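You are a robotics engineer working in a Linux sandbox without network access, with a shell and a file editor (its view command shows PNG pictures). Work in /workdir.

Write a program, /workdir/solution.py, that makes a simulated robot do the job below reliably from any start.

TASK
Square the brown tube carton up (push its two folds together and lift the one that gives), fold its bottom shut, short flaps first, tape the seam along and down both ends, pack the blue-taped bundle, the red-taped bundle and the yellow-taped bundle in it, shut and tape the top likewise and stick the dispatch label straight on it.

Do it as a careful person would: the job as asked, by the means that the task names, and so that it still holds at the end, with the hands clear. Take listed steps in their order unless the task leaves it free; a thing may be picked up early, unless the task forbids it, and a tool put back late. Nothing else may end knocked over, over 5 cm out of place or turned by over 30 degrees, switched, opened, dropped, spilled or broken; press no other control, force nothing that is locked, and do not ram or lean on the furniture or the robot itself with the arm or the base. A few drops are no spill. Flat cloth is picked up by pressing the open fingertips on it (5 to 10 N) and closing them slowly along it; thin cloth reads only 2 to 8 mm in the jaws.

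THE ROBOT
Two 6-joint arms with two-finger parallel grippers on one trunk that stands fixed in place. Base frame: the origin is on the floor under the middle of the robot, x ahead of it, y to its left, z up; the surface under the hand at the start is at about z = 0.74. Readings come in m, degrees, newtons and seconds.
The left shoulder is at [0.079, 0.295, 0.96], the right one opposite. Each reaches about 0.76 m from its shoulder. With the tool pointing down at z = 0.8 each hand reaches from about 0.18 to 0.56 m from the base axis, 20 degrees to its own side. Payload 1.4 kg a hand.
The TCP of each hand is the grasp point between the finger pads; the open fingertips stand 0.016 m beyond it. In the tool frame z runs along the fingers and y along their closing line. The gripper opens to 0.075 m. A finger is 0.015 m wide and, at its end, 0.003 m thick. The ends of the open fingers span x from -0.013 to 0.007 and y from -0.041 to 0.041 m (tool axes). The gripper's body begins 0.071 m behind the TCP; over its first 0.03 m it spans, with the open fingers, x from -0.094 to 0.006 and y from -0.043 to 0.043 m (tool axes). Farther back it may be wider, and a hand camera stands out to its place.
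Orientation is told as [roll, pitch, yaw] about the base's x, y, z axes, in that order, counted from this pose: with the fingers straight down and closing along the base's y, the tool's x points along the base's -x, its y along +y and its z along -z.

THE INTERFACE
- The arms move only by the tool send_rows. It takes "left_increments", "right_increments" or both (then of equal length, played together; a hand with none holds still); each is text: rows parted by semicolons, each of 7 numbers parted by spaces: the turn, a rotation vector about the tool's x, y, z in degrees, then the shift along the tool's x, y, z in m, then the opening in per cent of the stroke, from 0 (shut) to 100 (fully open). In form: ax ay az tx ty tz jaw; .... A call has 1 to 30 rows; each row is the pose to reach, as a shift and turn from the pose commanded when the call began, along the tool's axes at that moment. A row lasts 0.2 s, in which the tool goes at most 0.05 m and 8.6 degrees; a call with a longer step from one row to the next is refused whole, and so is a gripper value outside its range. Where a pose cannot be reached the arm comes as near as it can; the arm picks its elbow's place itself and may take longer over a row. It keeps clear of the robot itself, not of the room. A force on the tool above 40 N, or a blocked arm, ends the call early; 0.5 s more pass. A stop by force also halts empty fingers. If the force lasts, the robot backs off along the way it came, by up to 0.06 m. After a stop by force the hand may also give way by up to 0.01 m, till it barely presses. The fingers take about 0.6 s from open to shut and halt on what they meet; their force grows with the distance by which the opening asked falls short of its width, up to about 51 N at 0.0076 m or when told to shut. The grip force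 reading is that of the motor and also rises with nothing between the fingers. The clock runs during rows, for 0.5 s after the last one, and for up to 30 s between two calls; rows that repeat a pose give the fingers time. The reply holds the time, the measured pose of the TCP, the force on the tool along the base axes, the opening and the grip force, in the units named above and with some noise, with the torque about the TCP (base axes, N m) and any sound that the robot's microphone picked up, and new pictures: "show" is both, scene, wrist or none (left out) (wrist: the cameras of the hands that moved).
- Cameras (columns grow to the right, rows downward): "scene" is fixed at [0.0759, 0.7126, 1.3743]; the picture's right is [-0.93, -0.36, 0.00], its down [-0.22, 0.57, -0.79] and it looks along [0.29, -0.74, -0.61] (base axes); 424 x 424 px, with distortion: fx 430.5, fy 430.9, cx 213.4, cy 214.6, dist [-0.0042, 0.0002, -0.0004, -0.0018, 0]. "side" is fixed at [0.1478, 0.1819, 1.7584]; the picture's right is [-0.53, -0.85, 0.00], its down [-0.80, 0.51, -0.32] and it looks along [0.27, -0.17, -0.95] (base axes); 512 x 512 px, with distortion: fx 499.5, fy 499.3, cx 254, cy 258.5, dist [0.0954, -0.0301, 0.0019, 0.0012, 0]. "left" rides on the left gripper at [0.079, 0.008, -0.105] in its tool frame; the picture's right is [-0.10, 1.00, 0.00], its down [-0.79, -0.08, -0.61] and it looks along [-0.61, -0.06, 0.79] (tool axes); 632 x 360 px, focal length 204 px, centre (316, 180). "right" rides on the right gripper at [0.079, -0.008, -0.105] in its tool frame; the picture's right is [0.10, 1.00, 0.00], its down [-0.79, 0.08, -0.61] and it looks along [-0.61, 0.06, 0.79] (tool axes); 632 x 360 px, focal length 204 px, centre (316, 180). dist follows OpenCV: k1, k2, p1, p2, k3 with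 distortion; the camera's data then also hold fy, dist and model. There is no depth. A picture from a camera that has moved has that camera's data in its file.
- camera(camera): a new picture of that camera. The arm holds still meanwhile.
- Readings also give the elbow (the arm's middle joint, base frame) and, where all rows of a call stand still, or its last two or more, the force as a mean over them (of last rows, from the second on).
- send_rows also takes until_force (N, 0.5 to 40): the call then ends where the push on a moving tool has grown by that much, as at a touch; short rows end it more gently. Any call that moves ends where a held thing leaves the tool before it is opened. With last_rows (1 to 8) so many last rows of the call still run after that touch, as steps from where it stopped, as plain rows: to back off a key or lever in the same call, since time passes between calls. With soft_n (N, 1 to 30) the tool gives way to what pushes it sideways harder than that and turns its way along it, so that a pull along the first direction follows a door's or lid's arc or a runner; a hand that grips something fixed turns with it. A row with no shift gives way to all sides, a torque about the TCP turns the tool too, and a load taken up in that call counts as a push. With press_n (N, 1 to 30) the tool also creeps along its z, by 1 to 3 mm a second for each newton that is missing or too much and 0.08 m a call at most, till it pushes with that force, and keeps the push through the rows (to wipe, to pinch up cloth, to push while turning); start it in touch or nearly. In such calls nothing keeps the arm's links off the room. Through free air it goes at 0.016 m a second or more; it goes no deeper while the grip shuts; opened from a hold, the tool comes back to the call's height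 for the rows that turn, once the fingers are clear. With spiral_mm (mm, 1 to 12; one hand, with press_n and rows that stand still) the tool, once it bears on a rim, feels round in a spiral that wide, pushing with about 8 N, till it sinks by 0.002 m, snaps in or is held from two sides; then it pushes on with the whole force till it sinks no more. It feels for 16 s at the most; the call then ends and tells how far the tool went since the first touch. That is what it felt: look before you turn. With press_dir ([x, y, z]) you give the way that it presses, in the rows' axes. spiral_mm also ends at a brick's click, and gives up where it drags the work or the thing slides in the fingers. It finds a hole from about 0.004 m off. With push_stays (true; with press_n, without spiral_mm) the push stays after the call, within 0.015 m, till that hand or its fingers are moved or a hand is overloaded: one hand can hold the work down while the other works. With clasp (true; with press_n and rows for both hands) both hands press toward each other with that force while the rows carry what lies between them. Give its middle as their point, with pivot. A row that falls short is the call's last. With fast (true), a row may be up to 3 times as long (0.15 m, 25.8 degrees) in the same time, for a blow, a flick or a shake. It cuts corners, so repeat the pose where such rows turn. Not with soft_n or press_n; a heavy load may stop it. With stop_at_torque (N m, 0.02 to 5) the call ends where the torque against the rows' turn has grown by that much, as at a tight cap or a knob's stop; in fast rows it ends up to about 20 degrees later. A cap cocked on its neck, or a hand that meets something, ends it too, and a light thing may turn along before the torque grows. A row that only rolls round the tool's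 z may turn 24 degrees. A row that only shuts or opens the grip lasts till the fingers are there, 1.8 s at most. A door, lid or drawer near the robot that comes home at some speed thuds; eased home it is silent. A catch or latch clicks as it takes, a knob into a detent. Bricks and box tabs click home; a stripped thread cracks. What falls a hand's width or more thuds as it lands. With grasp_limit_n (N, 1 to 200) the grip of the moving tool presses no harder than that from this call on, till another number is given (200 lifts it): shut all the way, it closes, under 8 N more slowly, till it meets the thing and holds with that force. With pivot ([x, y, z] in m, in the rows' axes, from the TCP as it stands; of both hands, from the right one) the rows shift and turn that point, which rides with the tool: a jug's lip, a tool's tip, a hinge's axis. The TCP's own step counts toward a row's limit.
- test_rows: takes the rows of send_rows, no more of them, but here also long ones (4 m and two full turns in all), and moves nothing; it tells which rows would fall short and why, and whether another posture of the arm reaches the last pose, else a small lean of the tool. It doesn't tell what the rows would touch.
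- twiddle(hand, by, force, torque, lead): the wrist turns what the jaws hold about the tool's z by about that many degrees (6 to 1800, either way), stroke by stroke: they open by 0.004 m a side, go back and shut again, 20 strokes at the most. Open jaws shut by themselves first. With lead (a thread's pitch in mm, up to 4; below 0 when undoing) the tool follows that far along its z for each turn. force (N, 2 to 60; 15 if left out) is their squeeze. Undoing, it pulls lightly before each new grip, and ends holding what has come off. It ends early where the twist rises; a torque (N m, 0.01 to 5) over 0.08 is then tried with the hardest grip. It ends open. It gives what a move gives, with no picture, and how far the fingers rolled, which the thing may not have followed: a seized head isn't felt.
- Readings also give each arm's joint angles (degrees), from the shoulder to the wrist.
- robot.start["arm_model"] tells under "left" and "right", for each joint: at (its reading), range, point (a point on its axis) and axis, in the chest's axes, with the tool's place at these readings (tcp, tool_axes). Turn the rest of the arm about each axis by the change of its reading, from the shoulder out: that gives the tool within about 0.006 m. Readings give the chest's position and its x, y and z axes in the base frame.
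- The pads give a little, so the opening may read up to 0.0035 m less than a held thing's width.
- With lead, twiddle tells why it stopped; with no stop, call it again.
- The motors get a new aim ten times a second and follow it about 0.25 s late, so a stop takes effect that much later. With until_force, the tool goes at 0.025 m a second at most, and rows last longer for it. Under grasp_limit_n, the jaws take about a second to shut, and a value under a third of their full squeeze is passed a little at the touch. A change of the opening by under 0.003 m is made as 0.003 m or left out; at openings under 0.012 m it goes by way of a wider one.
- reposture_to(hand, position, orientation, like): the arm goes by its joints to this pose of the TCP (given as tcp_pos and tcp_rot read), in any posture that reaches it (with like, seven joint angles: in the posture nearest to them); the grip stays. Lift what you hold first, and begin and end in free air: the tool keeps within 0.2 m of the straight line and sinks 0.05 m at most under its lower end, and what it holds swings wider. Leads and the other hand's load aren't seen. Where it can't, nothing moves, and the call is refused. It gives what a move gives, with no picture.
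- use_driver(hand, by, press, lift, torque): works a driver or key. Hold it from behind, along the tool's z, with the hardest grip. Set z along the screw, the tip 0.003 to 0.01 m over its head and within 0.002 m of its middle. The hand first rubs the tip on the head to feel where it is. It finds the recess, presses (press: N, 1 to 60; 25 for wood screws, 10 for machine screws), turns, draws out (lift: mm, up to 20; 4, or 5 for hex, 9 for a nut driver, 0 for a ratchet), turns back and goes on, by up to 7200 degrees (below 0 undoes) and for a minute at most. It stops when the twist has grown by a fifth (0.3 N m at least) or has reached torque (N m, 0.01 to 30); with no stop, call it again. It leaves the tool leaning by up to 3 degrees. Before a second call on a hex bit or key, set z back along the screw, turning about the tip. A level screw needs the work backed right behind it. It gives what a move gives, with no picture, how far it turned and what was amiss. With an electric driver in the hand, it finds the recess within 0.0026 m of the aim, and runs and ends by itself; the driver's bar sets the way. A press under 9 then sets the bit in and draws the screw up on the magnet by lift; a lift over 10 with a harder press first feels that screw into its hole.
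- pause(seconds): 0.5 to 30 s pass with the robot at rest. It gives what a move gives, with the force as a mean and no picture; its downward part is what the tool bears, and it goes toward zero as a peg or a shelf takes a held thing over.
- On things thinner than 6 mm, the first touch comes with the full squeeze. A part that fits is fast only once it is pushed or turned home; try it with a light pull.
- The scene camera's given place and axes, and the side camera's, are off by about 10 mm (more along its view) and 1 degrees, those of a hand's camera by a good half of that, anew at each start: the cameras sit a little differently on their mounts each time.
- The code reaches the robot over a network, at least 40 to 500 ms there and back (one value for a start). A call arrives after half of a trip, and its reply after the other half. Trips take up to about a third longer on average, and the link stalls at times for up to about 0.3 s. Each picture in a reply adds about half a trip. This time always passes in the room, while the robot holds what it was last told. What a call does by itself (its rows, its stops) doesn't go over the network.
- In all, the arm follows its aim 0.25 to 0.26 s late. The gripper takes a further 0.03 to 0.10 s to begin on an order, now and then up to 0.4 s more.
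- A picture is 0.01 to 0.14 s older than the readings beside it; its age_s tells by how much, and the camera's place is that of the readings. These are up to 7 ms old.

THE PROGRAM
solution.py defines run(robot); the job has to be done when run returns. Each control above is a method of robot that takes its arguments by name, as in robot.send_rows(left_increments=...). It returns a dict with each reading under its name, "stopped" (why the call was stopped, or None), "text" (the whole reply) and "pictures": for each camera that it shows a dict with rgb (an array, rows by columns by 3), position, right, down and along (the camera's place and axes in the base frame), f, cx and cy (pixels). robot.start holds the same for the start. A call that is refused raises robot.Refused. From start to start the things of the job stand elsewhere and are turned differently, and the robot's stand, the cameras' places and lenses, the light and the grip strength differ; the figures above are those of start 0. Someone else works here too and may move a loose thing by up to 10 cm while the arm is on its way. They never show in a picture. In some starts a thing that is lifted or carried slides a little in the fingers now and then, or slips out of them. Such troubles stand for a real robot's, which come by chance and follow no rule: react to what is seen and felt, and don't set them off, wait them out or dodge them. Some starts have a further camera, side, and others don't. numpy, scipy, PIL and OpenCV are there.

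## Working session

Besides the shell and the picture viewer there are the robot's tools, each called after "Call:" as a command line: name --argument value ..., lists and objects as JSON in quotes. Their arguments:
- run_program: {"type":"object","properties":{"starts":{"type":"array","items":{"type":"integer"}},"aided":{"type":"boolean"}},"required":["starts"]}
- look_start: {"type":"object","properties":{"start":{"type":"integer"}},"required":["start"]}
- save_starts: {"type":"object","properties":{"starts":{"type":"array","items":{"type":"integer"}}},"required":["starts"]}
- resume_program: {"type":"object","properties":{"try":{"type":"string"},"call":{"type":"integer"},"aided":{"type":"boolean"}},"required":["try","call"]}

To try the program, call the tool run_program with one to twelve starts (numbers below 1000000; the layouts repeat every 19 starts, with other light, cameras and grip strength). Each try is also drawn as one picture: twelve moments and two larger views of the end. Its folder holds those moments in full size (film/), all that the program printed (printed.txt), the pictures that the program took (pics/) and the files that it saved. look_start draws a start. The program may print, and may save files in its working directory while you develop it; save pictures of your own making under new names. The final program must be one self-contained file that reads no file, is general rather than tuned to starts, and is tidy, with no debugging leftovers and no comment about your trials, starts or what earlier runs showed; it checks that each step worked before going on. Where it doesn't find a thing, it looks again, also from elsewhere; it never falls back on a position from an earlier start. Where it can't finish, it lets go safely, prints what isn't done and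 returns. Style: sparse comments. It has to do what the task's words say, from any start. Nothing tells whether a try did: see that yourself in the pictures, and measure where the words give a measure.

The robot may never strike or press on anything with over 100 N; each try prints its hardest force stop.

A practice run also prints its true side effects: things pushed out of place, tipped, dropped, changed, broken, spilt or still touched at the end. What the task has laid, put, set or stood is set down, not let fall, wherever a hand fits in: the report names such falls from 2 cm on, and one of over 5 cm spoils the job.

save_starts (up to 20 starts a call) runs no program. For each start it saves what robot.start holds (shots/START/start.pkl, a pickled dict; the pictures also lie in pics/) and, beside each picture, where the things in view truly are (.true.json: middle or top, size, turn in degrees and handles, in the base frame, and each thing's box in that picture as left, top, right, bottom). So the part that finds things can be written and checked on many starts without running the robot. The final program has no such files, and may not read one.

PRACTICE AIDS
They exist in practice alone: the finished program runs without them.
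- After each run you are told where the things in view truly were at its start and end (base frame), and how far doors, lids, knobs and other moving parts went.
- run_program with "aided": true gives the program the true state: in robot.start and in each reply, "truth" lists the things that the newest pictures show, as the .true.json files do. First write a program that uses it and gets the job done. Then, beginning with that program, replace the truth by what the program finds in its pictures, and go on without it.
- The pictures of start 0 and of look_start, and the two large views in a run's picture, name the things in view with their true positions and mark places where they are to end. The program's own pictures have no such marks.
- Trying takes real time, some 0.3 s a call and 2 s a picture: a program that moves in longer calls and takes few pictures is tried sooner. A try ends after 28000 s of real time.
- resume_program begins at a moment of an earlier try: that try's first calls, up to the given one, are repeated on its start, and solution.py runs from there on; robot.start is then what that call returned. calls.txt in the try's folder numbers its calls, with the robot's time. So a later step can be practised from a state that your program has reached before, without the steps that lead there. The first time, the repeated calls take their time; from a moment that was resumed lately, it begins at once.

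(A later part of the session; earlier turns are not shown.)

```bash
cd /workdir && cat src/70_opening.py
```

```text
# ---------------------------------------------------------------- clearing the table

WORK_PLACE = vec(0.38, -0.08, TABLE)


class Clearing(Planner):
    @plan(facing=EITHER, lean=(-10, 0, 55, 12))
    def taking(self, at, bundle, carton, c):
        grip = with_point(TIP, vec(0, 0, 0.011), aim(90 * (1 - sign(c.facing)), c.lean))
        path = (at @ grip).moved(z=column(0.07, 0))
        ease = self.ease(self.stance("left", path, bundle.jaw), without=[bundle.name], avoid=carton.boxes())
        return SimpleNamespace(ease=ease + 6, grip=grip, ready={"left": (path.listed()[0], bundle.jaw)})

    def parking(self, at, bundle, grip):
        """How well a place suits a bundle: for the hand, among the other things, and for being away from the work."""
        box, upright = bundle.boxes(at)[0], with_point(TIP, vec(0, 0, 0.011), aim(90 * (1 - sign(grip.R[1, 1]))))
        hands = [self.ease(self.stance("left", (at @ g).moved(z=column(0.07, 0)), bundle.jaw), without=[bundle.name]) for g in (grip, upright)]
        points = box.points((7, 2, 1))
        remote = np.minimum(norm(points - WORK_PLACE) - 0.53, FLAT.boxes(self.carton.at)[0].distance(points) - 0.16).min(-1)
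        return 2 * least(*hands), 2 * least(self.room(box, [bundle.name]) - 30, self.support(box) - 15), 400 * np.minimum(remote, 0)

    def parking_place(self, bundle, grip):
        """A better place for a bundle, or None."""
        c = search(lambda c: self.parking(spot(c.x, c.y, c.yaw), bundle, grip), 12, 2,
                   x=(0.2, 0.42, 0.6, 2), y=(0.1, 0.7, 0.75, 2), yaw=(-180, 0, 180, 0))
        goal = spot(c.x, c.y, c.yaw)
        (hand, _, remote), (*fits, better) = self.parking(self.at[bundle.name], bundle, grip), self.parking(goal, bundle, grip)
        return goal if min(fits) > 0 and (better > remote + 10 or hand < 20) else None

    def park(self, bundle):
        motion = self.best(self.taking, self.at[bundle.name], bundle, self.carton)
        goal = self.parking_place(bundle, motion.grip)
        if goal:
            self.lift(bundle, self.taking, bundle, self.carton, facing=motion.c.facing)
            self.lay(bundle, goal)

    def clear_table(self):
        self.place(Lying(self.at["carton"], 2))
        waiting = sorted(BUNDLES, key=lambda bundle: norm(self.at[bundle.name].p - self.carton.at.p))

        def park_next():
            self.park(waiting[-1])
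            waiting.pop()

        self.persist(lambda: not waiting, park_next, 8)


# ---------------------------------------------------------------- squaring the carton up

FOLD, HINGE, FLAP_EDGE, FORK = vec(-0.123, 0, 0.002), vec(0.12, 0, 0.003), 0.1305, 60


def toward(at, x=0.0, y=0.0, z=0.0):
    return act(at.R, vec(x, y, z))


def on_wall(at, angle, radius, out=0.0, along=0.0):
    """A place on the rising wall of the lying carton."""
    return at @ (HINGE + vec(radius * cos(angle) + out * sin(angle), along, radius * sin(angle) - out * cos(angle)))


def pinch(flap, along, radius, facing, lean):
    return with_point(TIP, flap @ vec(0, along, radius), flap.R @ aim(90 * facing, lean))


class Opening(Clearing):
    cracked, pin_height, right_error, packed = False, 0.0055, 0.0, ()

    @plan(left_along=(-0.04, 0, 0.04, 1), left_yaw=(-150, -45, 60, 1), left_lean=(0, 15, 45),
          right_along=(-0.04, 0, 0.04, 1), right_yaw=(-60, 45, 150, 1), right_lean=(0, 15, 45))
    def sliding(self, carton, goal, c):
        lying = isinstance(carton, Lying)
        places = ((-0.085, 0.008), (0.105, 0.011)) if lying else ((0.09, carton.height + 0.002), (-0.09, carton.height + 0.002))
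        turns = aim(c.left_yaw - carton.at.yaw, c.left_lean), aim(c.right_yaw - carton.at.yaw, c.right_lean)
        # A carton that stands on its open flaps tips easily, unless it is pressed behind its middle.
        behind = np.clip((carton.at.inv() @ goal.p)[..., 1] / -0.04, -1, 1) * (not lying and not carton.sealed)
        alongs = [0.04 * behind + along * (1 - 0.75 * np.abs(behind)) for along in (c.left_along, c.right_along)]
        tips = {hand: carton.at.blend(goal, column(0, 0.25, 0.5, 0.75, 1)) @ with_point(TIP, vec(x, along, z), R)
                for hand, (x, z), along, R in zip(HANDS, places, alongs, turns)}
        on_way, clear = carton.at.blend(goal, column(0.25, 0.5, 0.75, 1)), 0.04 + lying * WIDTH * sin(carton.corner)
        ease = least(self.ease(*[self.stance(hand, tips[hand].moved(z=column(clear, 0, 0, 0, 0))) for hand in HANDS]),
                     15 * lying + self.room(FLAT.boxes(on_way)[0] if lying else carton.but(at=on_way).bulk()),
                     15 + self.support(Box(goal, (-0.12, -0.07, 0), (0.12, 0.07, 0))))
        return SimpleNamespace(ease=ease, tips=tips, clear=clear, ready={hand: (tips[hand].listed()[0].moved(z=clear), 0) for hand in HANDS})

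    def slide(self, goal):
        """Both hands press on the flat or shut carton and draw it along."""
        m, before = self.prepare(self.sliding, goal), self.carton
        down, pull = (9.0, 4.0) if self.packed else (4.0, 2.2 if isinstance(before, Lying) else 1.4)
        ends = {hand: m.tips[hand].listed() for hand in HANDS}
        self.move(0.05, **{hand: [ends[hand][0].moved(z=0.005), pushing(hand, ends[hand][0], -down * UP)] for hand in HANDS})
        self.move(0.05, 15, **{hand: pushing(hand, m.tips[hand], pull * unit(ends[hand][-1].p - ends[hand][0].p) - down * UP) for hand in HANDS})
        self.move(0.06, **{hand: [ends[hand][-1], ends[hand][-1].moved(z=m.clear + 0.01)] for hand in HANDS})
        self.place(before.but(at=goal))
        self.review(HANDS, *self.guesses(), *self.guesses(before))
        self.cracked &= self.carton.corner > 6

    @plan(end=EITHER, pin_at=(-0.07, 0.005, 0.01), pin_turn=(-36, 0, 36, 3), pin_tilt=(7, 9, 10), camera=EITHER, swing=(-42, 0, 42, 7), lean=(36, 44, 54))
    def cracking(self, carton, c):
        at, end, camera = carton.at, sign(c.end), sign(c.camera)
        R = at.R @ rx(-end * c.pin_tilt) @ aim(90 * end + c.pin_turn)
        pin = with_point(vec(0.007, 0, 0.016), at @ vec(c.pin_at, end * FLAP_EDGE, 0), R)
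        out = toward(at, y=end)
        finger = TIP - vec(0, camera * 0.2 * STROKE, 0)
        R = at.R @ aim(180 + c.swing, c.lean, 90 * camera)
        angles = column(1, 3, 6, 10, 15, 20, 25, 30)
        lift = with_point(finger, on_wall(at, angles, 0.148, along=end * 0.103) - 0.002 * UP, R)
        inward = np.minimum(angles, 4)
        force = toward(at, -inward * cos(angles) - 2 * sin(angles), 0, 2 * cos(angles) - inward * sin(angles))
        beside = with_point(finger, on_wall(at, column(10, 5, 0, 0, 15, 30), column(0.18, 0.18, 0.18, 0.14, 0.14, 0.14), along=end * 0.103), R)
        risen = carton.but(corner=30)
        left = self.stance("left", Pose(pin.p + out * column(0.015, 0.015, 0.015, -0.012, -0.012, -0.012)[..., None], pin.R))
        ease = least(self.ease(left, self.stance("right", beside, 40)), self.ease(left, touch=risen.boxes()) + 8,
                     self.room(Box(at, (-0.124, -0.131, 0), (0.284, 0.131, 0.1))), 15 + self.support(Box(at, (-0.12, -0.07, 0), (0.12, 0.07, 0))))
        start = with_point(finger, at @ vec(0.295, end * 0.103, 0.001), R)
        return SimpleNamespace(ease=ease, pin=pin, out=out, lift=lift, force=force, finger=finger, start=start,
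                               ready={"left": (Pose(pin.p + 0.012 * out + 0.035 * UP, pin.R), 0), "right": (start.moved(z=0.03), 40)})

    def crack(self):
        """The left fingertip pins the rim of the lower flap, which stands out a little, while the right lifts the fold."""
        m = self.prepare(self.cracking)
        outside = Pose(m.pin.p + 0.01 * m.out, m.pin.R)
        higher = self.feel_table(left=outside, right=m.start)
        level, near = outside.moved(z=higher["left"] + self.pin_height), vec(0.004, 0.004, 0.0012)
        self.exact(near, left=level, right=m.start.moved(z=higher["right"] + 0.0035))
        for inward in (0.007, 0.013, 0.019):
            self.exact(near, left=Pose(level.p - inward * m.out, level.R))
        pinned = Pose(self.tool("left").p - 0.003 * UP, m.pin.R)
        pushed = m.out * min(0.0, (pinned.p - m.pin.p) @ m.out + 0.004)
        self.move(0.04, left=pushing("left", pinned.moved(z=-0.002), -3 * UP - 0.3 * m.out))
        rim = self.tool("left").p[2] - outside.p[2] - higher["left"]
        self.pin_height += -0.0015 if rim > 0.005 else 0.0008
        if rim > 0.005:
            self.move(0.05, left=[pinned, m.ready["left"][0]])
            raise Trouble("the fingertip has missed the flap's rim")
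        self.move(0.05, left=pushing("left", pinned, -11 * UP - 0.5 * m.out))
        for inward in (0.012, 0.024):
            self.exact(near, right=m.start.moved(*pushed + toward(self.carton.at, -inward, 0, higher["right"] + 0.0025)))
        self.move(0.03, right=pushing("right", m.lift.moved(*pushed + higher["right"] * UP), m.force, m.finger))
        top = self.tool("right")
        self.move(0.05, right=top)
        self.move(0.05, left=[pinned, Pose(pinned.p + 0.015 * m.out + 0.012 * UP, pinned.R), m.ready["left"][0].moved(z=0.03)])
        at = self.carton.at.moved(*pushed)
        self.move(0.05, right=[top.moved(*toward(at, 0.03, 0, -0.035)), m.start.moved(z=0.012), m.start.moved(z=0.05)])
        self.place(self.carton.but(at=at, corner=6))
        self.cracked, self.right_error = True, higher["right"]
        self.review(HANDS)

    @plan(left_tilt=(-25, 0, 25), left_camera=EITHER, right_tilt=(-25, 0, 25), right_camera=EITHER, lean=(25, 30, 35))
    def squaring(self, carton, c):
        at, camera = carton.at, sign(c.right_camera)

        def left(angle, out=0.0):
            R = at.R @ rx(c.left_tilt) @ aim(0, np.interp(angle, (50, 100), (31, 58)), 90 * sign(c.left_camera))
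            return with_point(TIP, at @ (FOLD - vec(out, 0, 0)), R)

        R, finger = at.R @ rx(c.right_tilt) @ aim(180, c.lean, 90 * camera), TIP - vec(0, camera * FORK * STROKE / 200, 0)

        def right(angle, out=0.0):
            deep = np.interp(angle, (60, 110), (0.013, 0.022))
            slope = np.maximum(angle, 90 - c.lean)
            fold = on_wall(at, angle, WIDTH, CARD / 2) + (0.002 + self.right_error) * UP
            return with_point(finger, fold + toward(at, out - deep * cos(slope), 0, -deep * sin(slope)), R)

        angles, outs = column(5, 30, 60, 90, 115), column(0.02, 0, 0, 0, 0)
        backing = self.stance("left", left(angles, outs))
        ease = least(self.ease(backing, self.stance("right", right(angles, outs), FORK)), backing.gap(TRUNK[0]) - 15,
                     self.ease(self.stance("left", left(115).along(z=-0.08))), self.ease(self.stance("right", right(135), FORK)),
                     self.room(Box(at, (-0.124, -0.131, 0), (0.28, 0.131, 0.1))), self.room(Box(at, (-0.24, -0.131, 0.05), (0.2, 0.131, 0.167))))
        angle = np.maximum(carton.corner, 5)
        return SimpleNamespace(ease=ease, left=left, right=right, finger=finger,
                               ready={"left": (left(angle, 0.018).moved(z=0.03), 0), "right": (right(angle, 0.025).moved(z=0.03), FORK)})

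    def square(self):
        """The hands push the two folds together while the right one, forked over its fold, rises; bent well past square, the tube stays so."""
        m = self.prepare(self.squaring)
        at, first = self.carton.at, max(self.carton.corner, 5)
        self.exact(0.002, left=m.left(first, 0.006).moved(z=0.006), right=m.right(first, 0.018))
        self.move(0.05, left=pushing("left", m.left(first, 0.006), -6 * UP))
        at = at.along(-0.006)
        m = self.squaring(self.carton.but(at=at), m.c)
        angles = column(first, first, *np.arange(first, 90, 5), 90, 95, 100, 105, 110, 115, 118)
        push = np.interp(angles, (15, 30, 45, 60, 80, 90, 118), (12, 9.5, 7.5, 5, 3, 2.5, 1))
        push[:2] *= column(0.25, 0.65)
        right = m.right(angles)
        line = unit(at @ FOLD - right @ m.finger) * push[..., None] + UP * np.interp(angles, (80, 100, 118), (0.5, 0, -3))[..., None]
        backing = -line * vec(0.8, 0.8, 0) - UP * np.interp(angles, (30, 80), (6, 2))[..., None]
        lefts, rights = pushing("left", m.left(angles), backing).listed(), pushing("right", right, line, m.finger).listed()
        half, self.cracked = max(3, int((angles < 48).sum())), False
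        try:
            self.move(0.04, left=lefts[:half], right=rights[:half])
            between = (self.tool("right") @ m.finger - self.tool("left") @ TIP) - (right.listed()[half - 1] @ m.finger - at @ FOLD)
            if between @ toward(at, 1) > 0.025:
                raise Trouble("the tube has stayed flat")
            self.move(0.04, left=lefts[half:], right=rights[half:])
        except Trouble:
            self.settle(*HANDS)
            reached = angles[norm(right.p - self.tool("right").p).argmin()]
            self.move(0.05, right=[m.right(np.linspace(reached, first, 6), 0.008), m.right(first, 0.04), m.right(first, 0.04).moved(z=0.03)])
            raise
        self.move(0.04, right=pushing("right", m.right(118), -4 * UP))
        self.move(0.1, left=m.left(115).along(z=-0.08))
        self.place(self.carton.but(at=at, corner=122))
        self.rest("left")
        angles, down = column(122, 126, 130, 135, 135, 135, 125, 115, 105, 95), column(4, 4, 4, 4, 5, 5, 2.5, 2, 1.5, 0)
        self.move(0.05, right=[pushing("right", m.right(angles), toward(at, 0, 0, -down)), m.right(95, 0.03).moved(z=0.05)])
        self.place(self.carton.but(corner=88))
        self.review(HANDS, *self.guesses())

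    def open_up(self):
        x, y, yaw = *self.carton.at.p[:2], self.carton.at.yaw
        begun = self.carton.corner > 15 or self.cracked

        def uses(carton):
            return [(self.squaring, carton)] + ([] if begun else [(self.cracking, carton), (self.grasping, carton.but(corner=88), "right")])

        if self.well_placed(uses, -6 if begun else 12, self.sliding, self.slide, x=(0.25, x, 0.6), y=(-0.25, y, 0.35), yaw=(yaw - 50, yaw, yaw + 50)):
            self.square() if begun else self.crack()

    def square_up(self):
        self.persist(lambda: self.carton.corner > 68, self.open_up, 10)

    # ------------------------------------------------------------ standing it up

    def upper_pinch(self, carton, bend, c):
        return pinch(carton.flap(1, -bend), c.along, FLAP - 0.035, sign(c.facing), c.lean)

    @plan(facing=EITHER, lean=(-20, 25, 70, 2), along=(-0.06, 0, 0.06, 2), bend=(5, 15, 25), slant=(-1.5, 0, 1.5, 2))
    def grasping(self, carton, hand, c):
        first = self.upper_pinch(carton, c.bend, c)

        def astride(out):
            return with_point(TIP, carton.flap(1, 2) @ vec(0, c.along + c.slant * out, FLAP - 0.035 + out), first.R)

        arm = self.stance(hand, astride(column(0.05, 0)), 60)
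        ease = least(self.ease(arm, touch=[carton.leaf(1, 2)]), 8 + self.ease(arm, avoid=[carton.leaf(k) for k in (0, 2, 3)]))
        return SimpleNamespace(ease=ease, first=first, astride=astride)

    @plan(**grasping.ranges, last=(70, 85, 90))
    def standing(self, carton, hand, goal, c):
        goal = goal.turned(rz(180.0 * (np.abs(wrap(goal.yaw - carton.at.yaw - 30)) > 90)))
        grasp = self.grasping(carton, hand, c)
        grip, half = carton.frame.inv() @ self.upper_pinch(carton, 0, c), CARD + WIDTH / 2 * sin(carton.corner)
        foot, end = (carton.frame @ Pose((0, -half, -carton.height), rx(-90))), goal.along(y=-half)

        def tilted(foot, tilt):
            return foot @ Pose(R=rx(90 - tilt)) @ Pose((0, half, carton.height))

        share = column(*np.linspace(0, 1, 7))
        frames = tilted(foot.blend(end, share).moved(z=0.03), c.bend + share * (c.last - 5 - c.bend))
        tilts = c.last - 10 + column(0, 0.5, 1) * (100 - c.last)
        hinge = carton.frame.inv() @ carton.flap(1, 0)
        landing = tilted(end, tilts) @ hinge.turned(ry(-(tilts - np.minimum(tilts, c.last)))) @ (hinge.inv() @ grip)
        final = tilted(end, 90) @ hinge.turned(ry(c.last - 90)) @ (hinge.inv() @ grip)
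        bulk = Box(frames, (-0.13, -half, -carton.height), (0.13, half, FLAP))
        ease = least(grasp.ease, self.ease(self.stance(hand, frames @ grip)), self.ease(self.stance(hand, landing)), self.room(bulk),
                     25 + self.support(Carton(goal).bulk()), self.ease(self.stance(hand, final.along(z=-0.05), 50)))
        return SimpleNamespace(ease=ease, grasp=grasp, carry=frames @ grip, landing=landing, final=final, ready={hand: (grasp.astride(0.05), 60)})

    def stand(self, hand, goal):
        """Pinches the upper flap, swings the carton upright just clear of the table, and sets it down."""
        m = self.prepare(self.standing, hand, goal)
        lying = self.carton
        self.move(0.05, **{hand: [m.grasp.astride(0.05), m.grasp.astride(0)]})
        self.move(0.05, jaw={hand: 0}, **{hand: [m.grasp.first] * 3})
        if not 0.001 < self.width(hand) < 0.006:
            self.grip(hand, 60)
            raise Trouble("the flap is not in the fingers")
        upright = Carton(goal, min(lying.corner, 90), OPEN, lying.sealed)
        try:
            self.move(0.08, 25, **{hand: pushing(hand, m.carry, UP)})
            self.move(0.05, **{hand: m.landing})
            self.grip(hand, 50)
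            self.move(0.06, **{hand: m.final.along(z=-0.05)})
        except Trouble:
            self.withdraw()
        self.place(upright)
        self.review([hand], lying)
```

View /workdir/runs/155_start181/o_0391.jpg

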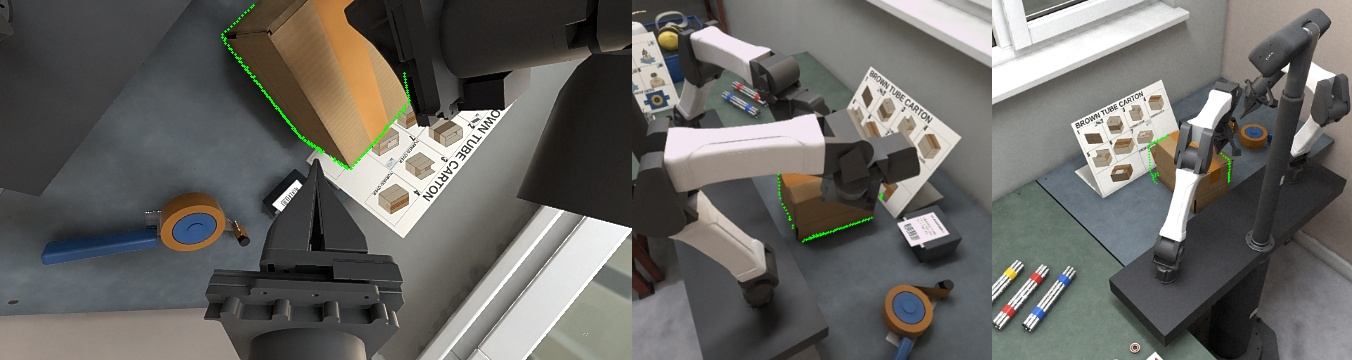

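```bash
cd /workdir && grep -n "TROUBLE\|==" runs/155_start146/log.txt | cut -c1-200 | head -40; cat src/80_closing.py | sed -n 1,230p
```

```text
1:   0 == survey
4:  50 == clear_table
48: 103 == square_up
102: 165 == stand_up
115: 178 == close
158: 213  TROUBLE in trap: the flap is not in the fingers
161: 234  TROUBLE in locate: the carton cannot be made out
163: 254  TROUBLE in locate: the carton cannot be made out
165: 274  TROUBLE in locate: the carton cannot be made out
167: 294  TROUBLE in locate: the carton cannot be made out
169: 314  TROUBLE in locate: the carton cannot be made out
171: 334  TROUBLE in locate: the carton cannot be made out
173: 354  TROUBLE in locate: the carton cannot be made out


# ---------------------------------------------------------------- folding the flaps

FOLDING_SPOTS = dict(x=(0.28, 0.39, 0.58), y=(-0.2, 0.02, 0.25), yaw=(65, 97, 125))
TAPING_SPOTS = dict(x=(0.28, 0.44, 0.62), y=(-0.32, -0.04, 0.25), yaw=(100, 145, 185))


class Folding(Opening):
    @plan(swing=(-20, 0, 20), lean=(66, 72, 76), along=(-0.02, 0, 0.02))
    def creasing(self, carton, k, c):
        hand, R = "left" if k else "right", carton.wall(k).R @ aim(c.swing, c.lean)

        def edge(angle):
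            return with_point(EDGE, carton.flap(k, angle) @ vec(0, c.along, FLAP - 0.002), R)

        arm = self.stance(hand, edge(column(0, 0, 40, 80)).moved(z=column(0.04, 0, 0, 0)))
        ease = least(self.ease(arm), 10 + self.ease(arm, avoid=[*carton.walls(), carton.leaf(1), carton.leaf(3)]))
        return SimpleNamespace(ease=ease, hand=hand, edge=edge, ready={hand: (edge(carton.flaps[k]).moved(z=0.04), 0)})

    def crease(self, k):
        """From across the carton, the fingers' sloping edge bears down on a short flap, which slides inward along it."""
        m = self.prepare(self.creasing, k)
        hand, first = m.hand, self.carton.flaps[k]
        angles = np.linspace(first, 82, 9)
        down = m.edge(angles)
        self.move(0.1, **{hand: m.edge(first).moved(z=0.008)})
        self.move(0.05, **{hand: pushing(hand, down, np.interp(angles - first, (0, 10, 35), (3, 5, 7))[:, None] * down.R[:, 0], EDGE)})
        jammed = norm(self.felt(hand, EDGE)) > 11
        self.move(0.1, **{hand: [m.edge(vec(65, 45, 25)), m.edge(10).moved(z=0.04)]})
        if jammed:
            self.leaning = {1: -3, 3: -3}
            raise Trouble("a short flap has caught on a long one")
        self.bend(**{OTHER[hand]: 52})
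        self.review([hand], *self.guesses())

    def bend(self, **angles):
        self.place(self.carton.but(flaps=[angles.get(name, angle) for name, angle in zip(SIDES, self.carton.flaps)]))

    # ------------------------------------------------------------ the long flaps, pinched

    def pinching(self, carton, k, hand, c, last):
        side, first = 1 if (k == 3) == (hand == "left") else -1, carton.flaps[k]
        astride = np.clip((SPAN[k] + 0.012 - c.along - 0.045 * sin(c.lean)) / 0.008, 0, 1)
        rise = astride * np.maximum(0, 0.037 - 0.045 * cos(c.lean))

        def grip(angle, at=carton.at, off=0.0):
            """Right off, the fingers are past the flap's end or else over its edge."""
            return pinch(carton.but(at=at).flap(k, angle), side * c.along, 0.058 + off * rise, -side, c.lean).along(z=-0.045 * off)

        arm = self.stance(hand, grip(first + column(0, 0, 0.5, 1) * (last - first), off=column(1, 0, 0, 0)), 20)
        ease = self.ease(arm, avoid=[carton.leaf(4 - k)], touch=[*carton.walls(), carton.leaf(0), carton.leaf(2)])
        return SimpleNamespace(ease=ease, k=k, hand=hand, grip=grip, ready={hand: (grip(first, off=1), 40)})

    def roll(self, m, angles, down):
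        self.move(0.05, 20, **{m.hand: pushing(m.hand, m.grip(vec(*angles), self.carton.at), -np.reshape(down, (-1, 1)) * UP)})
        if not 0.001 < self.width(m.hand) < 0.008:
            raise Trouble("the flap is not in the fingers")

    def nip(self, m):
        self.move(0.06, **{m.hand: m.grip(self.carton.flaps[m.k])})
        self.grip(m.hand, 0)
        self.roll(m, [self.carton.flaps[m.k]], 0)

    def leave(self, m, angle):
        self.move(0.05, 20, **{m.hand: m.grip(angle, self.carton.at)})
        self.grip(m.hand, 30)
        self.move(0.08, **{m.hand: m.grip(angle, self.carton.at, 1)})
        self.bend(**{SIDES[m.k]: angle})
        self.review([m.hand], *self.guesses())

    @plan(lean=(40, 74, 95), along=(0.07, 0.088, 0.1), swing=(-8, 0, 18), last=(56, 75, 75))
    def trapping(self, carton, c):
        def across(angle, lean, out=0.0):
            return with_point(LENS, carton.flap(2, angle).moved(z=CARD) @ vec(0.002 + out, -0.015, 0.058), carton.frame.R @ aim(c.swing, lean))

        m = self.pinching(carton, 3, "left", c, c.last)
        m.across, m.away = across, across(90, 46).moved(*np.moveaxis(toward(carton.at, column(0, -0.05), column(0.015, 0.03), column(0.03, 0.1)), -1, 0))
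        right = self.stance("right", across(column(40, 70, 100, 100), column(72, 78, 40, 40), column(0.035, 0, 0, 0)))
        m.ease = least(m.ease, 8 + self.ease(self.stance("left", m.grip(column(0, 0, 0, 40))), right), self.ease(self.stance("right", m.away)))
        m.ready["right"] = (across(carton.flaps[2] - 8, 72, 0.03), 0)
        return m

    def trap(self):
        """The right hand holds both short flaps down, with its tip and its camera, while the left rolls the far flap over them."""
        m = self.prepare(self.trapping)
        self.nip(m)
        angles, leans, forces = np.array([(40, 72, 0), (55, 75, 3), (70, 78, 4), (85, 78, 4), (90, 62, 4), (95, 46, 5), (100, 40, 5)], float).T
        self.move(0.05, 20, right=pushing("right", m.across(angles, leans), -forces[:, None] * self.carton.flap(2, angles).R[..., 0], LENS))
        self.roll(m, np.linspace(self.carton.flaps[3], 40, 5), 7)
        self.move(0.1, right=m.away)
        self.roll(m, (*np.linspace(48, m.c.last, 4), m.c.last, 50, 42), (7, 8, 9, 9, 9, 5, 2.5))
        self.bend(left=86, right=86)
        self.leave(m, 32)

    @plan(lean=(20, 74, 95), along=(0.04, 0.088, 0.1), last=(56, 68, 68))
    def rolling(self, carton, k, hand, c):
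        return self.pinching(carton, k, hand, c, c.last)

    def roll_in(self, k, hand):
        m = self.prepare(self.rolling, k, hand)
        self.nip(m)
        self.roll(m, (*np.linspace(self.carton.flaps[k], m.c.last, 8), m.c.last, 50, 40), (6, 8, *[9] * 7, 5, 2))
        self.leave(m, 30)

    @plan(lean=(-10, 45, 85), along=(-0.02, 0.05, 0.09))
    def spreading(self, carton, k, hand, c):
        m = self.pinching(carton, k, hand, c, -30)
        arm = self.stance(hand, m.grip(carton.flaps[k], off=column(1, 0.5, 0)), 40)
        m.ease = least(m.ease, self.ease(arm, avoid=[carton.leaf(0), carton.leaf(2)]))
        return m

    def spread(self, k, hand):
        """Bends a long flap outward, out of the short flaps' way."""
        m = self.prepare(self.spreading, k, hand)
        self.leaning[k] += 5
        self.nip(m)
        self.roll(m, (0, -10, -20, -30, -30, -15), (3, 5, 7, 7, 7, 3))
        self.leave(m, -5)

    @plan(lean=(10, 74, 95), along=(0.03, 0.088, 0.1))
    def hauling(self, carton, k, hand, goal, c):
        angle = 48 * (carton.flaps[k] > 15)
        m, on_way = self.pinching(carton, k, hand, c, angle), carton.but(at=carton.at.blend(goal, column(0.25, 0.5, 0.75, 1)))
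        arms = self.stance(hand, m.grip(angle, on_way.at)), self.stance(hand, m.grip(carton.flaps[k], goal, column(0, 1)), 30)
        m.ease, m.angle = least(m.ease, *map(self.ease, arms), self.room(on_way.bulk(0.06)), 2 * self.support(on_way.bulk()) + 90), angle
        return m

    def haul(self, k, hand, goal):
        """Takes the carton along by a flap; an open tube would be drawn askew, so it is carried."""
        m = self.prepare(self.hauling, k, hand, goal)
        lifted = not m.angle and not self.carton.sealed
        self.nip(m)
        for _ in range(3):
            at = self.carton.at
            far, turned = at.gap(goal)
            if far < 0.008 and turned < 2.5:
                break
            pull = 5.0 * self.carton.sealed * unit(goal.p - at.p) * min(1.0, far / 0.01) + (1.0 if lifted else -2.5) * UP
            on_way = m.grip(m.angle, at.blend(goal, np.linspace(0, 1, 9))).moved(z=0.015 * lifted)
            self.move(0.06, 20, **{hand: pushing(hand, on_way, pull)})
            self.place(self.carton.but(at=goal))
            self.roll(m, [m.angle], 0 if lifted else 2.5)
            grip, tool, angle = goal.inv() @ m.grip(m.angle, goal), self.tool(hand), self.carton.flaps[k]
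            yaw = (tool @ grip.inv()).yaw
            self.place(self.carton.but(at=spot(*(tool.p - rz(yaw) @ grip.p)[:2], yaw)))
            self.bend(**{SIDES[k]: m.angle})
            if not self.inspect([hand], 1.5):
                raise Trouble("the carton has not followed")
            self.bend(**{SIDES[k]: angle})
        self.leave(m, self.carton.flaps[k])

    def stands_well(self, uses, enough=5, **ranges):
        """Tells whether the open carton's spot suits these uses; if not, hauls it to a better one."""
        eases = {(k, hand): self.best(self.hauling, self.carton, k, hand, self.carton.at).ease for k in (3, 1) for hand in HANDS}
        k, hand = (3, "left") if eases[3, "left"] > 5 else max(eases, key=eases.get)
        return self.well_placed(uses, enough, self.hauling, self.haul, k, hand, **ranges)

    @plan(along=(-0.06, 0, 0.06, 2), left_swing=(-88, 45, 88, 1), right_swing=(-88, 45, 88, 1), left_lean=(15, 40, 70), right_lean=(15, 40, 70))
    def flattening(self, carton, c):
        def tip(hand, share, out=0.0):
            k, along, R = (3, c.along, aim(180 + c.left_swing, c.left_lean)) if hand == "left" else (1, -c.along, aim(180 + c.right_swing, c.right_lean))
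            flap = carton.flap(k, carton.flaps[k] + share * (90 - carton.flaps[k]))
            return with_point(TIP, flap @ vec(0.005 + out, along, 0.052), carton.wall(k).R @ R), -flap.R[..., 0]

        arms = [self.stance(hand, tip(hand, column(0, 0, 1), column(0.025, 0, 0))[0]) for hand in HANDS]
        return SimpleNamespace(ease=self.ease(*arms, touch=carton.boxes()), tip=tip, ready={hand: (tip(hand, 0, 0.025)[0], 0) for hand in HANDS})

    def flatten(self):
        """Pressed right down from both sides at once, the long flaps spring back less far."""
        m = self.prepare(self.flattening)
        shares, forces = column(0, 0.2, 0.4, 0.6, 0.8, 1, 1, 1, 0.7, 0.45, 0.3), column(0, 2.5, 5, 7, 8, 10, 13, 13, 5, 1.5, 0)
        paths = {hand: m.tip(hand, shares) for hand in HANDS}
        self.move(0.05, **{hand: [pushing(hand, pose, forces[..., None] * inward), m.tip(hand, 0.3, 0.035)[0]] for hand, (pose, inward) in paths.items()})
        self.bend(near=50, far=50)
        self.review(HANDS, *self.guesses())

    def folding_uses(self, carton):
        creased = carton.but(at=carton.at.turned(rz(0 if carton.sealed else -5)), flaps=CREASED)
        return [(self.creasing, carton, 2), (self.creasing, carton, 0), (self.trapping, creased)]


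# ---------------------------------------------------------------- taping

NOSE = ROLLER + GUN_MIDDLE * UP
GUN_UPRIGHT = np.array([[-1.0, 0, 0], [0, 0, 1], [0, 1, 0]])

# Where the roller's axis is when it touches an end wall or the top, and how far down the ends it goes.
END, TOP, LOWEST = LENGTH / 2 + CARD + 0.012, CARD / 2 + 0.012, -0.058

# The roller's way: place along the seam, height, the gun's tilt, and the push along and down. It rounds the edges lightly.
ONTO_THE_END = [(-END - 0.015, LOWEST, 75, 0, 0), (-END, LOWEST, 75, 1, 0), (-END, LOWEST, 75, 5.2, 0), (-END, -0.033, 75, 5.2, 0)]
OFF_THE_END = [(-END, -0.033, 75, 1, 0), (-END - 0.015, -0.033, 75, 0, 0)]
UP_THE_END = [(-END, -0.015, 75, 5.2, 0)]
ABOVE_THE_TOP = [(-END, -0.014, 75, 1, 0), (-END, 0.009, 75, 0, 0), (-0.128, TOP + 0.004, 75, 0, 0), (-0.114, TOP + 0.004, 74, 0, 0)]
ONTO_THE_TOP = [(-0.11, TOP, 73, 0, 1), (-0.105, TOP, 73, 0, 7.5), (-0.065, TOP, 72, 0, 7.5), (-0.025, TOP, 70, 0, 7.5)]
ALONG_THE_TOP = [(0.02, TOP, 60, 0, 7.5), (0.06, TOP, 48, 0, 7.5), (0.095, TOP, 38, 0, 7.5)]
OVER_THE_EDGE = [(0.109, TOP, 35, 0, 7), (0.109, TOP, 35, 0, 1), (0.133, TOP + 0.002, 32, 0, 0), (END + 0.008, 0.004, 30, 0, 0), (END + 0.008, -0.015, 30, 0, 0)]
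ROUND_THE_EDGE = [(END, -0.016, 30, -1, 0), (END, -0.017, 30, -5.7, 0), (END, -0.028, 30, -5.7, 0)]
DOWN_THE_END = [(END, LOWEST, 30, -5.7, 0)]
CUTTING = [(END, LOWEST, tilt, -5, 0) for tilt in (44, 52, 58, 64)]

# The joints' friction sets the roller this far aside where it turns toward the top or the last end.
DRIFT = 0.0045

# The tape runs this far beside the reckoned line. After a strip that did not take, lines fanning out to either side are tried.
OFF_SEAM, FANNING = -0.005, (0, -0.0035, 0.0035)

# The left fingers gather the long flaps: their height, their push and their opening. They brace a share of their push against the roller's.
GATHERING = [(0.062, 0, 100), (0.045, 6, 100), (0.035, 9, 75), (0.025, 11, 58), (0.015, 11, 45), (0.008, 11, 35)]
BRACE = 0.13
GUN_SPOTS = dict(x=(0.22, 0.75), y=(-0.65, 0.0), yaw=(-60, 150))
GUN_LEANS = (-18, -9, 0, 10)


def gun_grip(backward, lean, along=-0.061):
    return Pose(vec(along, -0.017, GUN_MIDDLE - 0.006), aim(180 * backward, lean))


class Taping(Folding):
    def gun_room(self, carton, at):
        boxes = GUN.boxes(at)
        clear = [8 + 1000 * carton.bulk(FLAP).distance(box.points((3, 2, 1))).min(-1) for box in boxes]
        return least(*clear, *[self.room(box, [GUN.name]) for box in boxes], self.support(Box(at, (-0.03, -0.04, 0), (0.09, 0.05, 0))))

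    @plan(along=(-0.14, -0.075, -0.07, 8), lean=(-10, 10, 50))
    def turning(self, at, goal, c):
        grip, on_way = gun_grip(False, c.lean, c.along), at.blend(goal, column(0, 0, 0.33, 0.66, 1, 1))
        arm = self.stance("right", on_way.moved(z=column(0.05, 0, 0, 0, 0, 0.05)) @ grip, GUN.jaw)
        ease = least(self.ease(arm, avoid=self.boxes["carton"], without=[GUN.name]) + 5, self.gun_room(self.carton, at.blend(goal, column(0.33, 0.66, 1))),
```

```bash
cd /workdir && ./rg 155_start146 178 236 230 | tail -50; ls runs/155_start146/*.jpg | tr '\n' ' ' | sed 's/runs.155_start146.//g'
```

```text
 178 inspect True C(0.402 0.009 96.5) c79 f[0 -7 -1 1] share [0.9] n 364 true(0.323 0.011 0.871 -84.0)
 178 == close
 178 taped False 
 178 plan hauling 45 [lean=73 along=0.0949] 0.2s
 178 plan hauling 17 [lean=65.6 along=0.0483] 0.2s
 178 plan hauling 51 [lean=71.6 along=0.0903] 0.2s
 178 plan hauling 44 [lean=69.6 along=0.0951] 0.2s
 178 plan creasing 28 [swing=8.68 lean=72 along=-0.00852] 0.2s
 178 CREASE 2 t=294
 178 plan creasing 28 [swing=8.68 lean=72 along=-0.00852] 0.2s
 183 inspect True C(0.405 0.008 96.1) c78 f[0 -7 -1 2] share [0.84] n 469 true(0.323 0.011 0.871 -84.0)
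 184 L[411 -143 1003.8] f[-0.3 0.6 0.2] r5 w0.0 
 185 L[414 -55 908.3] f[0.4 -0.4 -4.6] r4 w0.0 car(342 12 871 -92) bb-2 bt2 ft-1 lw88 rb106
 186 L[410 -129 1034.6] f[0.2 -0.1 -0.] r6 w0.0 rb54
 189 inspect True C(0.423 0.011 88.7) c88 f[-3 1 52 -1] share [0.87] n 394 true(0.342 0.012 0.871 -92.0)
 189 taped False 
 189 plan hauling 21 [lean=72.9 along=0.0684] 0.2s
 189 plan hauling 48 [lean=69 along=0.0879] 0.2s
 189 plan hauling 44 [lean=70.7 along=0.0913] 0.2s
 189 plan hauling 48 [lean=69.6 along=0.0878] 0.2s
 189 plan creasing 33 [swing=6.1 lean=71.5 along=-0.000386] 0.2s
 189 CREASE 0 t=313
 189 plan creasing 33 [swing=6.1 lean=71.5 along=-0.000386] 0.2s
 191 R[274 -401 985.7] f[-0. -0.1 0.1] r2 w0.0 
 195 inspect True C(0.422 0.013 89.9) c90 f[0 2 52 -2] share [0.89] n 284 true(0.342 0.012 0.871 -92.0)
 196 R[419 165 1003.1] f[-0.2 -0.8 0.5] r3 w0.0 
 197 R[418 76 908.3] f[0.1 -0.2 -3.8] r4 w0.0 lb108 rb48
 198 R[419 151 1033.4] f[0. 0.5 -0.7] r3 w0.0 lb55
 201 inspect True C(0.421 0.015 90.0) c91 f[55 1 52 -2] share [0.85] n 154 true(0.342 0.012 0.871 -92.0)
 201 taped False 
 201 plan hauling 38 [lean=76.5 along=0.0616] 0.2s
 201 plan hauling 47 [lean=69.7 along=0.0884] 0.2s
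 201 plan hauling 48 [lean=71.2 along=0.088] 0.2s
 201 plan hauling 48 [lean=69.4 along=0.0879] 0.2s
 201 plan trapping 10 [lean=72.8 along=0.089 swing=1.51 last=74.5] 0.5s
 201 TRAP t=335
 201 plan trapping 10 [lean=72.8 along=0.089 swing=1.51 last=74.5] 0.5s
 202 L[275 401 985.7] f[-0.3 0.1 0.1] r2 w29.9 
 208 inspect True C(0.424 0.012 90.7) c89 f[56 -1 51 -3] share [0.87] n 380 true(0.342 0.012 0.871 -92.0)
 209 L[508 99 981.2] f[0.4 -0.3 -0.2] r9 w29.9 
 210 L[507 100 980.1] f[-0.3 0.3 -0.] r1 w2.7 car(340 9 873 -90)
 211 L[508 100 979.2] f[-0.5 1. 0.4] r8 w2.7 
 212 R[421 122 924.8] f[-0.1 -0.3 -10.2] r11 w0.0 lb80 rb77
 213 L[465 105 975.8] f[7. -8.7 -9.] r15 w9.9 car(320 2 869 -89) bb15 bt-4 ft15 lw90
 213 TROUBLE in trap: the flap is not in the fingers
 213 FREE_HANDS t=357
 216 R[412 80 1010.8] f[-0.4 -1.2 1.3] r3 w0.0 car(327 1 871 -88) bb18 bt-1 ft4 lb82 rb80
 234 TROUBLE in locate: the carton cannot be made out
 234 FREE_HANDS t=410
o_0056.jpg o_0061.jpg o_0069.jpg o_0073.jpg o_0078.jpg o_0086.jpg o_0090.jpg o_0095.jpg o_0103.jpg o_0111.jpg o_0119.jpg o_0126.jpg o_0146.jpg o_0153.jpg o_0165.jpg o_0169.jpg o_0178.jpg o_0183.jpg o_0189.jpg o_0195.jpg o_0201.jpg o_0208.jpg 
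```

```bash
cd /workdir && sed -n '/^ *212 /,/^ *235 /p' runs/155_start146/calls.txt | cut -c1-200 | head -40; ls runs/155_start146/pics | sed -n '/^2[01][0-9]/p' | tr '\n' ' '; ls runs/155_start146/film; cat dev/*.py 2>/dev/null | head -5; ls dev
```

```text
212 353.4 s send_rows
213 357.4 s send_rows
214 358.2 s reposture_to
215 359.1 s reposture_to
216 361.5 s send_rows
217 365.6 s send_rows
218 365.6 s camera
219 370.1 s send_rows
220 370.1 s camera
221 370.3 s camera
222 370.4 s camera
223 388.1 s send_rows
224 388.1 s camera
225 390.4 s send_rows
226 390.5 s camera
227 390.6 s camera
228 390.8 s camera
229 406.5 s send_rows
230 406.6 s camera
231 410.1 s send_rows
232 410.2 s camera
233 410.3 s camera
234 410.4 s camera
235 426.0 s reposture_to
200_right.json 200_right.png 201_scene.json 201_scene.png 202_side.json 202_side.png 205_left.json 205_left.png 206_scene.json 206_scene.png 207_side.json 207_side.png 211_left.json 211_left.png 212_scene.json 212_scene.png 213_side.json 213_side.png 217_right.json 217_right.png 218_scene.json 218_scene.png 219_side.json 219_side.png 00_0s.png
01_45s.png
02_103s.png
03_163s.png
04_222s.png
05_305s.png
06_391s.png
07_455s.png
08_538s.png
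09_624s.png
10_729s.png
11_786s.png


# ======================= development aids
import pickle, time, sys, zlib, base64
np.set_printoptions(precision=3, suppress=True, linewidth=200)
dev.py
guard.py
runner.py
survey.py
```

View /workdir/runs/155_start146/film.png

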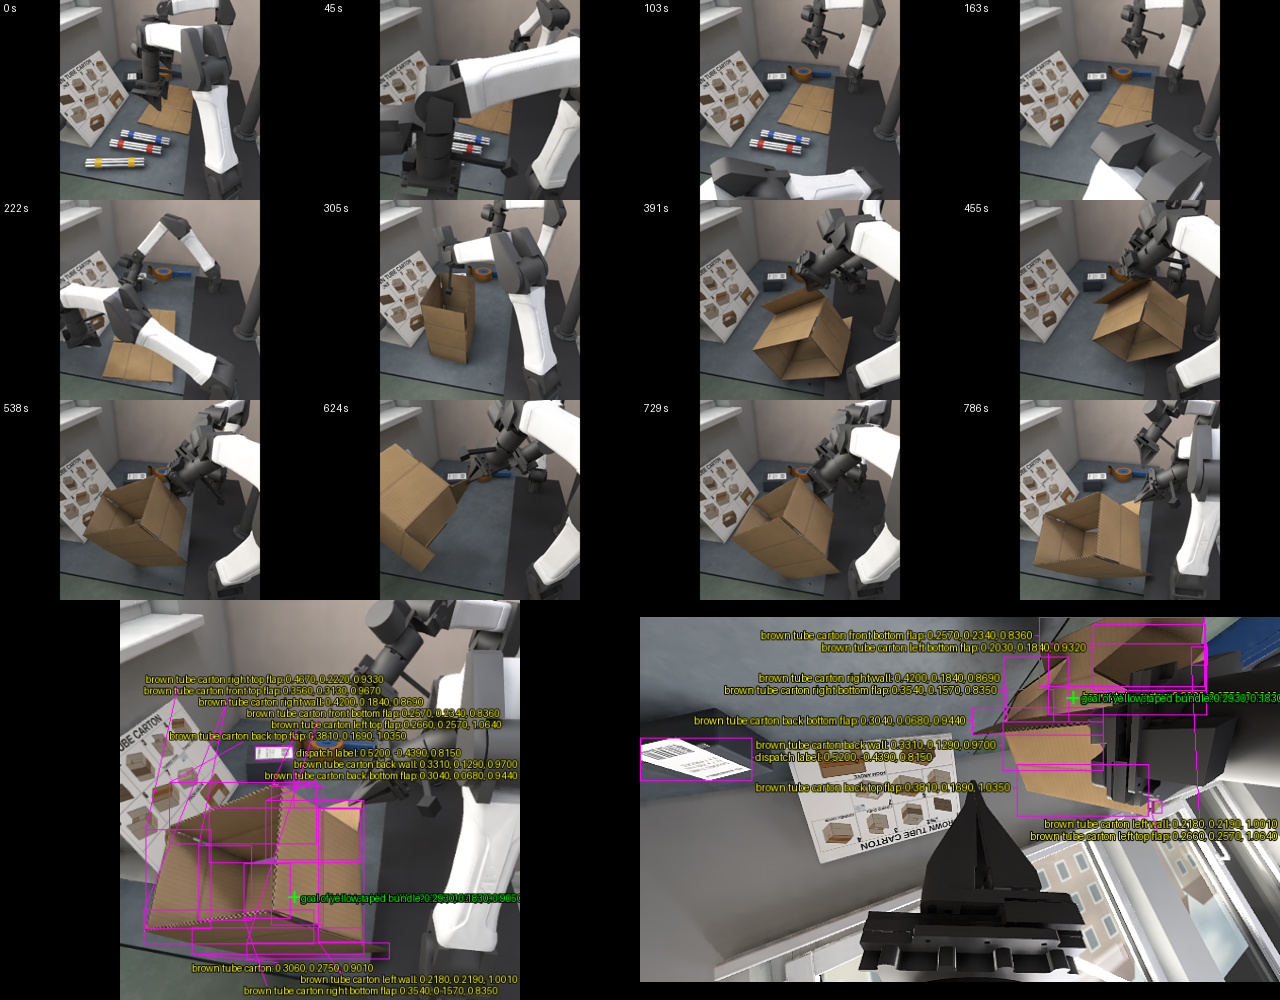

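```bash
cd /workdir && for d in runs/155_start* runs/152_start*; do echo "$d: $(grep -A14 ' TRAP ' $d/log.txt | grep -v 'plan\|inspect\|TRAP' | grep ' R\[.* w0.0 .*[lr][bt][0-9]\| L\[.*b[bt][0-9]' | sed 's/  */ /g; s/\[ /[/g' | head -2 | cut -c1-110 | tr '\n' '|')"; done | sed 's/runs.//' | cut -c1-250
```

```text
155_start133:  224 L[459 57 980.5] f[-0.2 0.6 0. ] r0 w2.6 bb0| 226 R[353 44 888.5] f[-0. 1.5 -6.5] r6 w0.0 lb128 rb92|
155_start141:  240 R[375 63 896.4] f[-0.4 -0.1 -6.3] r7 w0.0 lb126 lw88 rb89| 241 L[440 65 965.7] f[2.2 -4.2 -6.4] r9 w2.7 bb38|
155_start142:  219 R[366 71 889.2] f[0.1 1. -6.7] r7 w0.0 lb134 rb97| 220 L[434 84 962.6] f[0.5 -1.4 -5.8] r8 w2.7 bb39|
155_start143:  213 R[352 49 893.2] f[0.3 1.4 -7.5] r7 w0.0 lb135 rb92| 214 L[418 61 962.2] f[0.7 -1.2 -6.5] r6 w2.7 bb40 bt-0|
155_start145:  215 R[379 44 889.3] f[-0.1 0.7 -5.6] r6 w0.0 lb135 rb94| 216 L[447 49 964.5] f[0.6 -1.2 -6.4] r7 w2.5 bb38|
155_start146:  212 R[421 122 924.8] f[-0.1 -0.3 -10.2] r11 w0.0 lb80 rb77| 213 L[465 105 975.8] f[7. -8.7 -9. ] r15 w9.9 car(320 2 869 -89) bb15 bt-4 ft15 lw90|
155_start147:  255 R[379 74 884.6] f[-0.6 4.8 -7.4] r8 w0.0 car(317 27 871 -89) lb116 lw87 rb82| 586 R[369 111 813.8] f[0.4 0.8 -6.1] r8 w0.0 lt88 rt128|
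155_start152:  220 R[350 75 926.3] f[0.4 -0.1 -11.9] r11 w0.0 car(283 -33 871 -80) bt2 fb-2 lb83 rb78| 221 L[408 65 965.9] f[2.5 -3.9 -5.8] r8 w2.8 car(282 -44 872 -81) bb36 bt1 lb108 lw92 rb82|
155_start161:  212 R[388 41 888.3] f[-0.1 0.8 -5.4] r5 w0.0 lb126 rb94| 213 L[453 39 965.5] f[1.1 -2.2 -6.3] r6 w2.5 bb39|
155_start162:  214 R[352 36 891.1] f[-0.1 1.4 -6.8] r6 w0.0 lb132 rb92| 215 L[417 50 962.2] f[0.7 -1.9 -6.7] r7 w2.8 bb40|
155_start166:  212 R[371 117 927.8] f[-0.3 -1.1 -10.4] r10 w0.0 fb-2 lb73 rb76| 213 L[421 94 974.0] f[5.8 -8.2 -6.1] r15 w5.9 car(280 2 870 -88) bb23 bt-4 ft12 lb88 lw92 rb78|
155_start181:  213 R[387 58 926.3] f[0.4 0.6 -12.5] r11 w0.0 lb84 rb78| 214 L[438 45 966.8] f[3.6 -6.8 -6.4] r13 w3.1 car(325 -60 871 -86) bb32 bt-2 fb-2 ft6 lb104 lw92 rb81|
152_start103:  249 R[348 90 908.5] f[-0.3 -0.1 -9.1] r8 w0.0 car(300 -18 871 -83) lb120 lw88 rb84| 250 L[405 85 965.8] f[2.7 -4.6 -7.1] r10 w2.7 car(299 -24 871 -84) bb38 lb129 lw90 rb86|
152_start104:  210 R[372 70 927.2] f[-0. -0. -12.] r13 w0.0 lb84 rb78| 211 L[424 55 965.9] f[3.6 -6.5 -5.4] r13 w3.4 car(305 -50 871 -85) bb32 bt-2 ft4 lb103 lw92 rb81|
152_start105:  216 R[373 138 926.0] f[0.1 0.5 -11. ] r11 w0.0 bb-3 lb85 rb76| 217 L[425 130 972.3] f[5.8 -7.7 -6.8] r16 w5.3 car(308 17 871 -85) bb27 bt-4 fb-2 ft8 lb106 lw92 rb79|
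152_start106:  224 R[358 157 890.4] f[0.2 0.8 -6.1] r6 w0.0 lb128 rb88| 225 L[423 179 966.5] f[0. -0.2 -6.5] r8 w2.4 bb40 bt0|
152_start107:  238 R[371 63 927.3] f[0.3 1. -12.8] r13 w0.0 lb86 rb78| 239 L[424 49 968.2] f[4.3 -7.1 -6.3] r13 w3.1 car(295 -56 871 -86) bb33 bt-2 ft3 lb100 lw92 rb82|
152_start108:  210 L[496 44 978.1] f[-0.2 0.3 0.2] r2 w2.6 bb0| 212 R[391 44 887.7] f[0.4 1.1 -6.4] r6 w0.0 lb131 rb96|
152_start109:  245 R[386 68 885.5] f[-0.8 5.5 -8.5] r10 w0.0 car(325 17 871 -86) lb114 lw87 rb77| 246 L[441 100 965.5] f[3.7 -6.9 -7.5] r9 w2.7 car(320 -1 871 -85) bb38 lb124 lw91 rb86|
152_start110:  227 R[369 41 889.1] f[0.1 1. -6. ] r6 w0.0 lb131 rb94| 228 L[439 43 964.9] f[0.5 -1.3 -6.4] r7 w2.7 bb39|
152_start111:  214 R[365 30 886.9] f[-0.1 0.6 -4.9] r6 w0.0 lb133 rb96| 215 L[435 40 963.4] f[0.3 -0.6 -5.9] r7 w2.8 bb38|
152_start112:  230 R[385 71 925.4] f[0.4 0.5 -12.1] r11 w0.0 lb84 rb78| 231 L[440 58 964.7] f[1.8 -3.9 -5.6] r7 w2.6 car(309 -43 871 -88) bb36 ft1 lb112 lw92 rb83|
152_start113:  213 R[365 96 929.7] f[0.3 0.7 -12.4] r13 w0.0 ft0 lb82 rb77| 214 L[423 88 972.1] f[4.9 -7.1 -7.1] r14 w4.9 car(302 -27 871 -83) bb28 bt-3 fb-2 ft5 lb104 lw92 rb80|
152_start114:  227 R[358 39 886.9] f[-0.3 0.2 -5. ] r8 w0.0 lb135 rb98| 228 L[427 53 963.9] f[0.6 -1.4 -6.3] r6 w2.7 bb38|
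```

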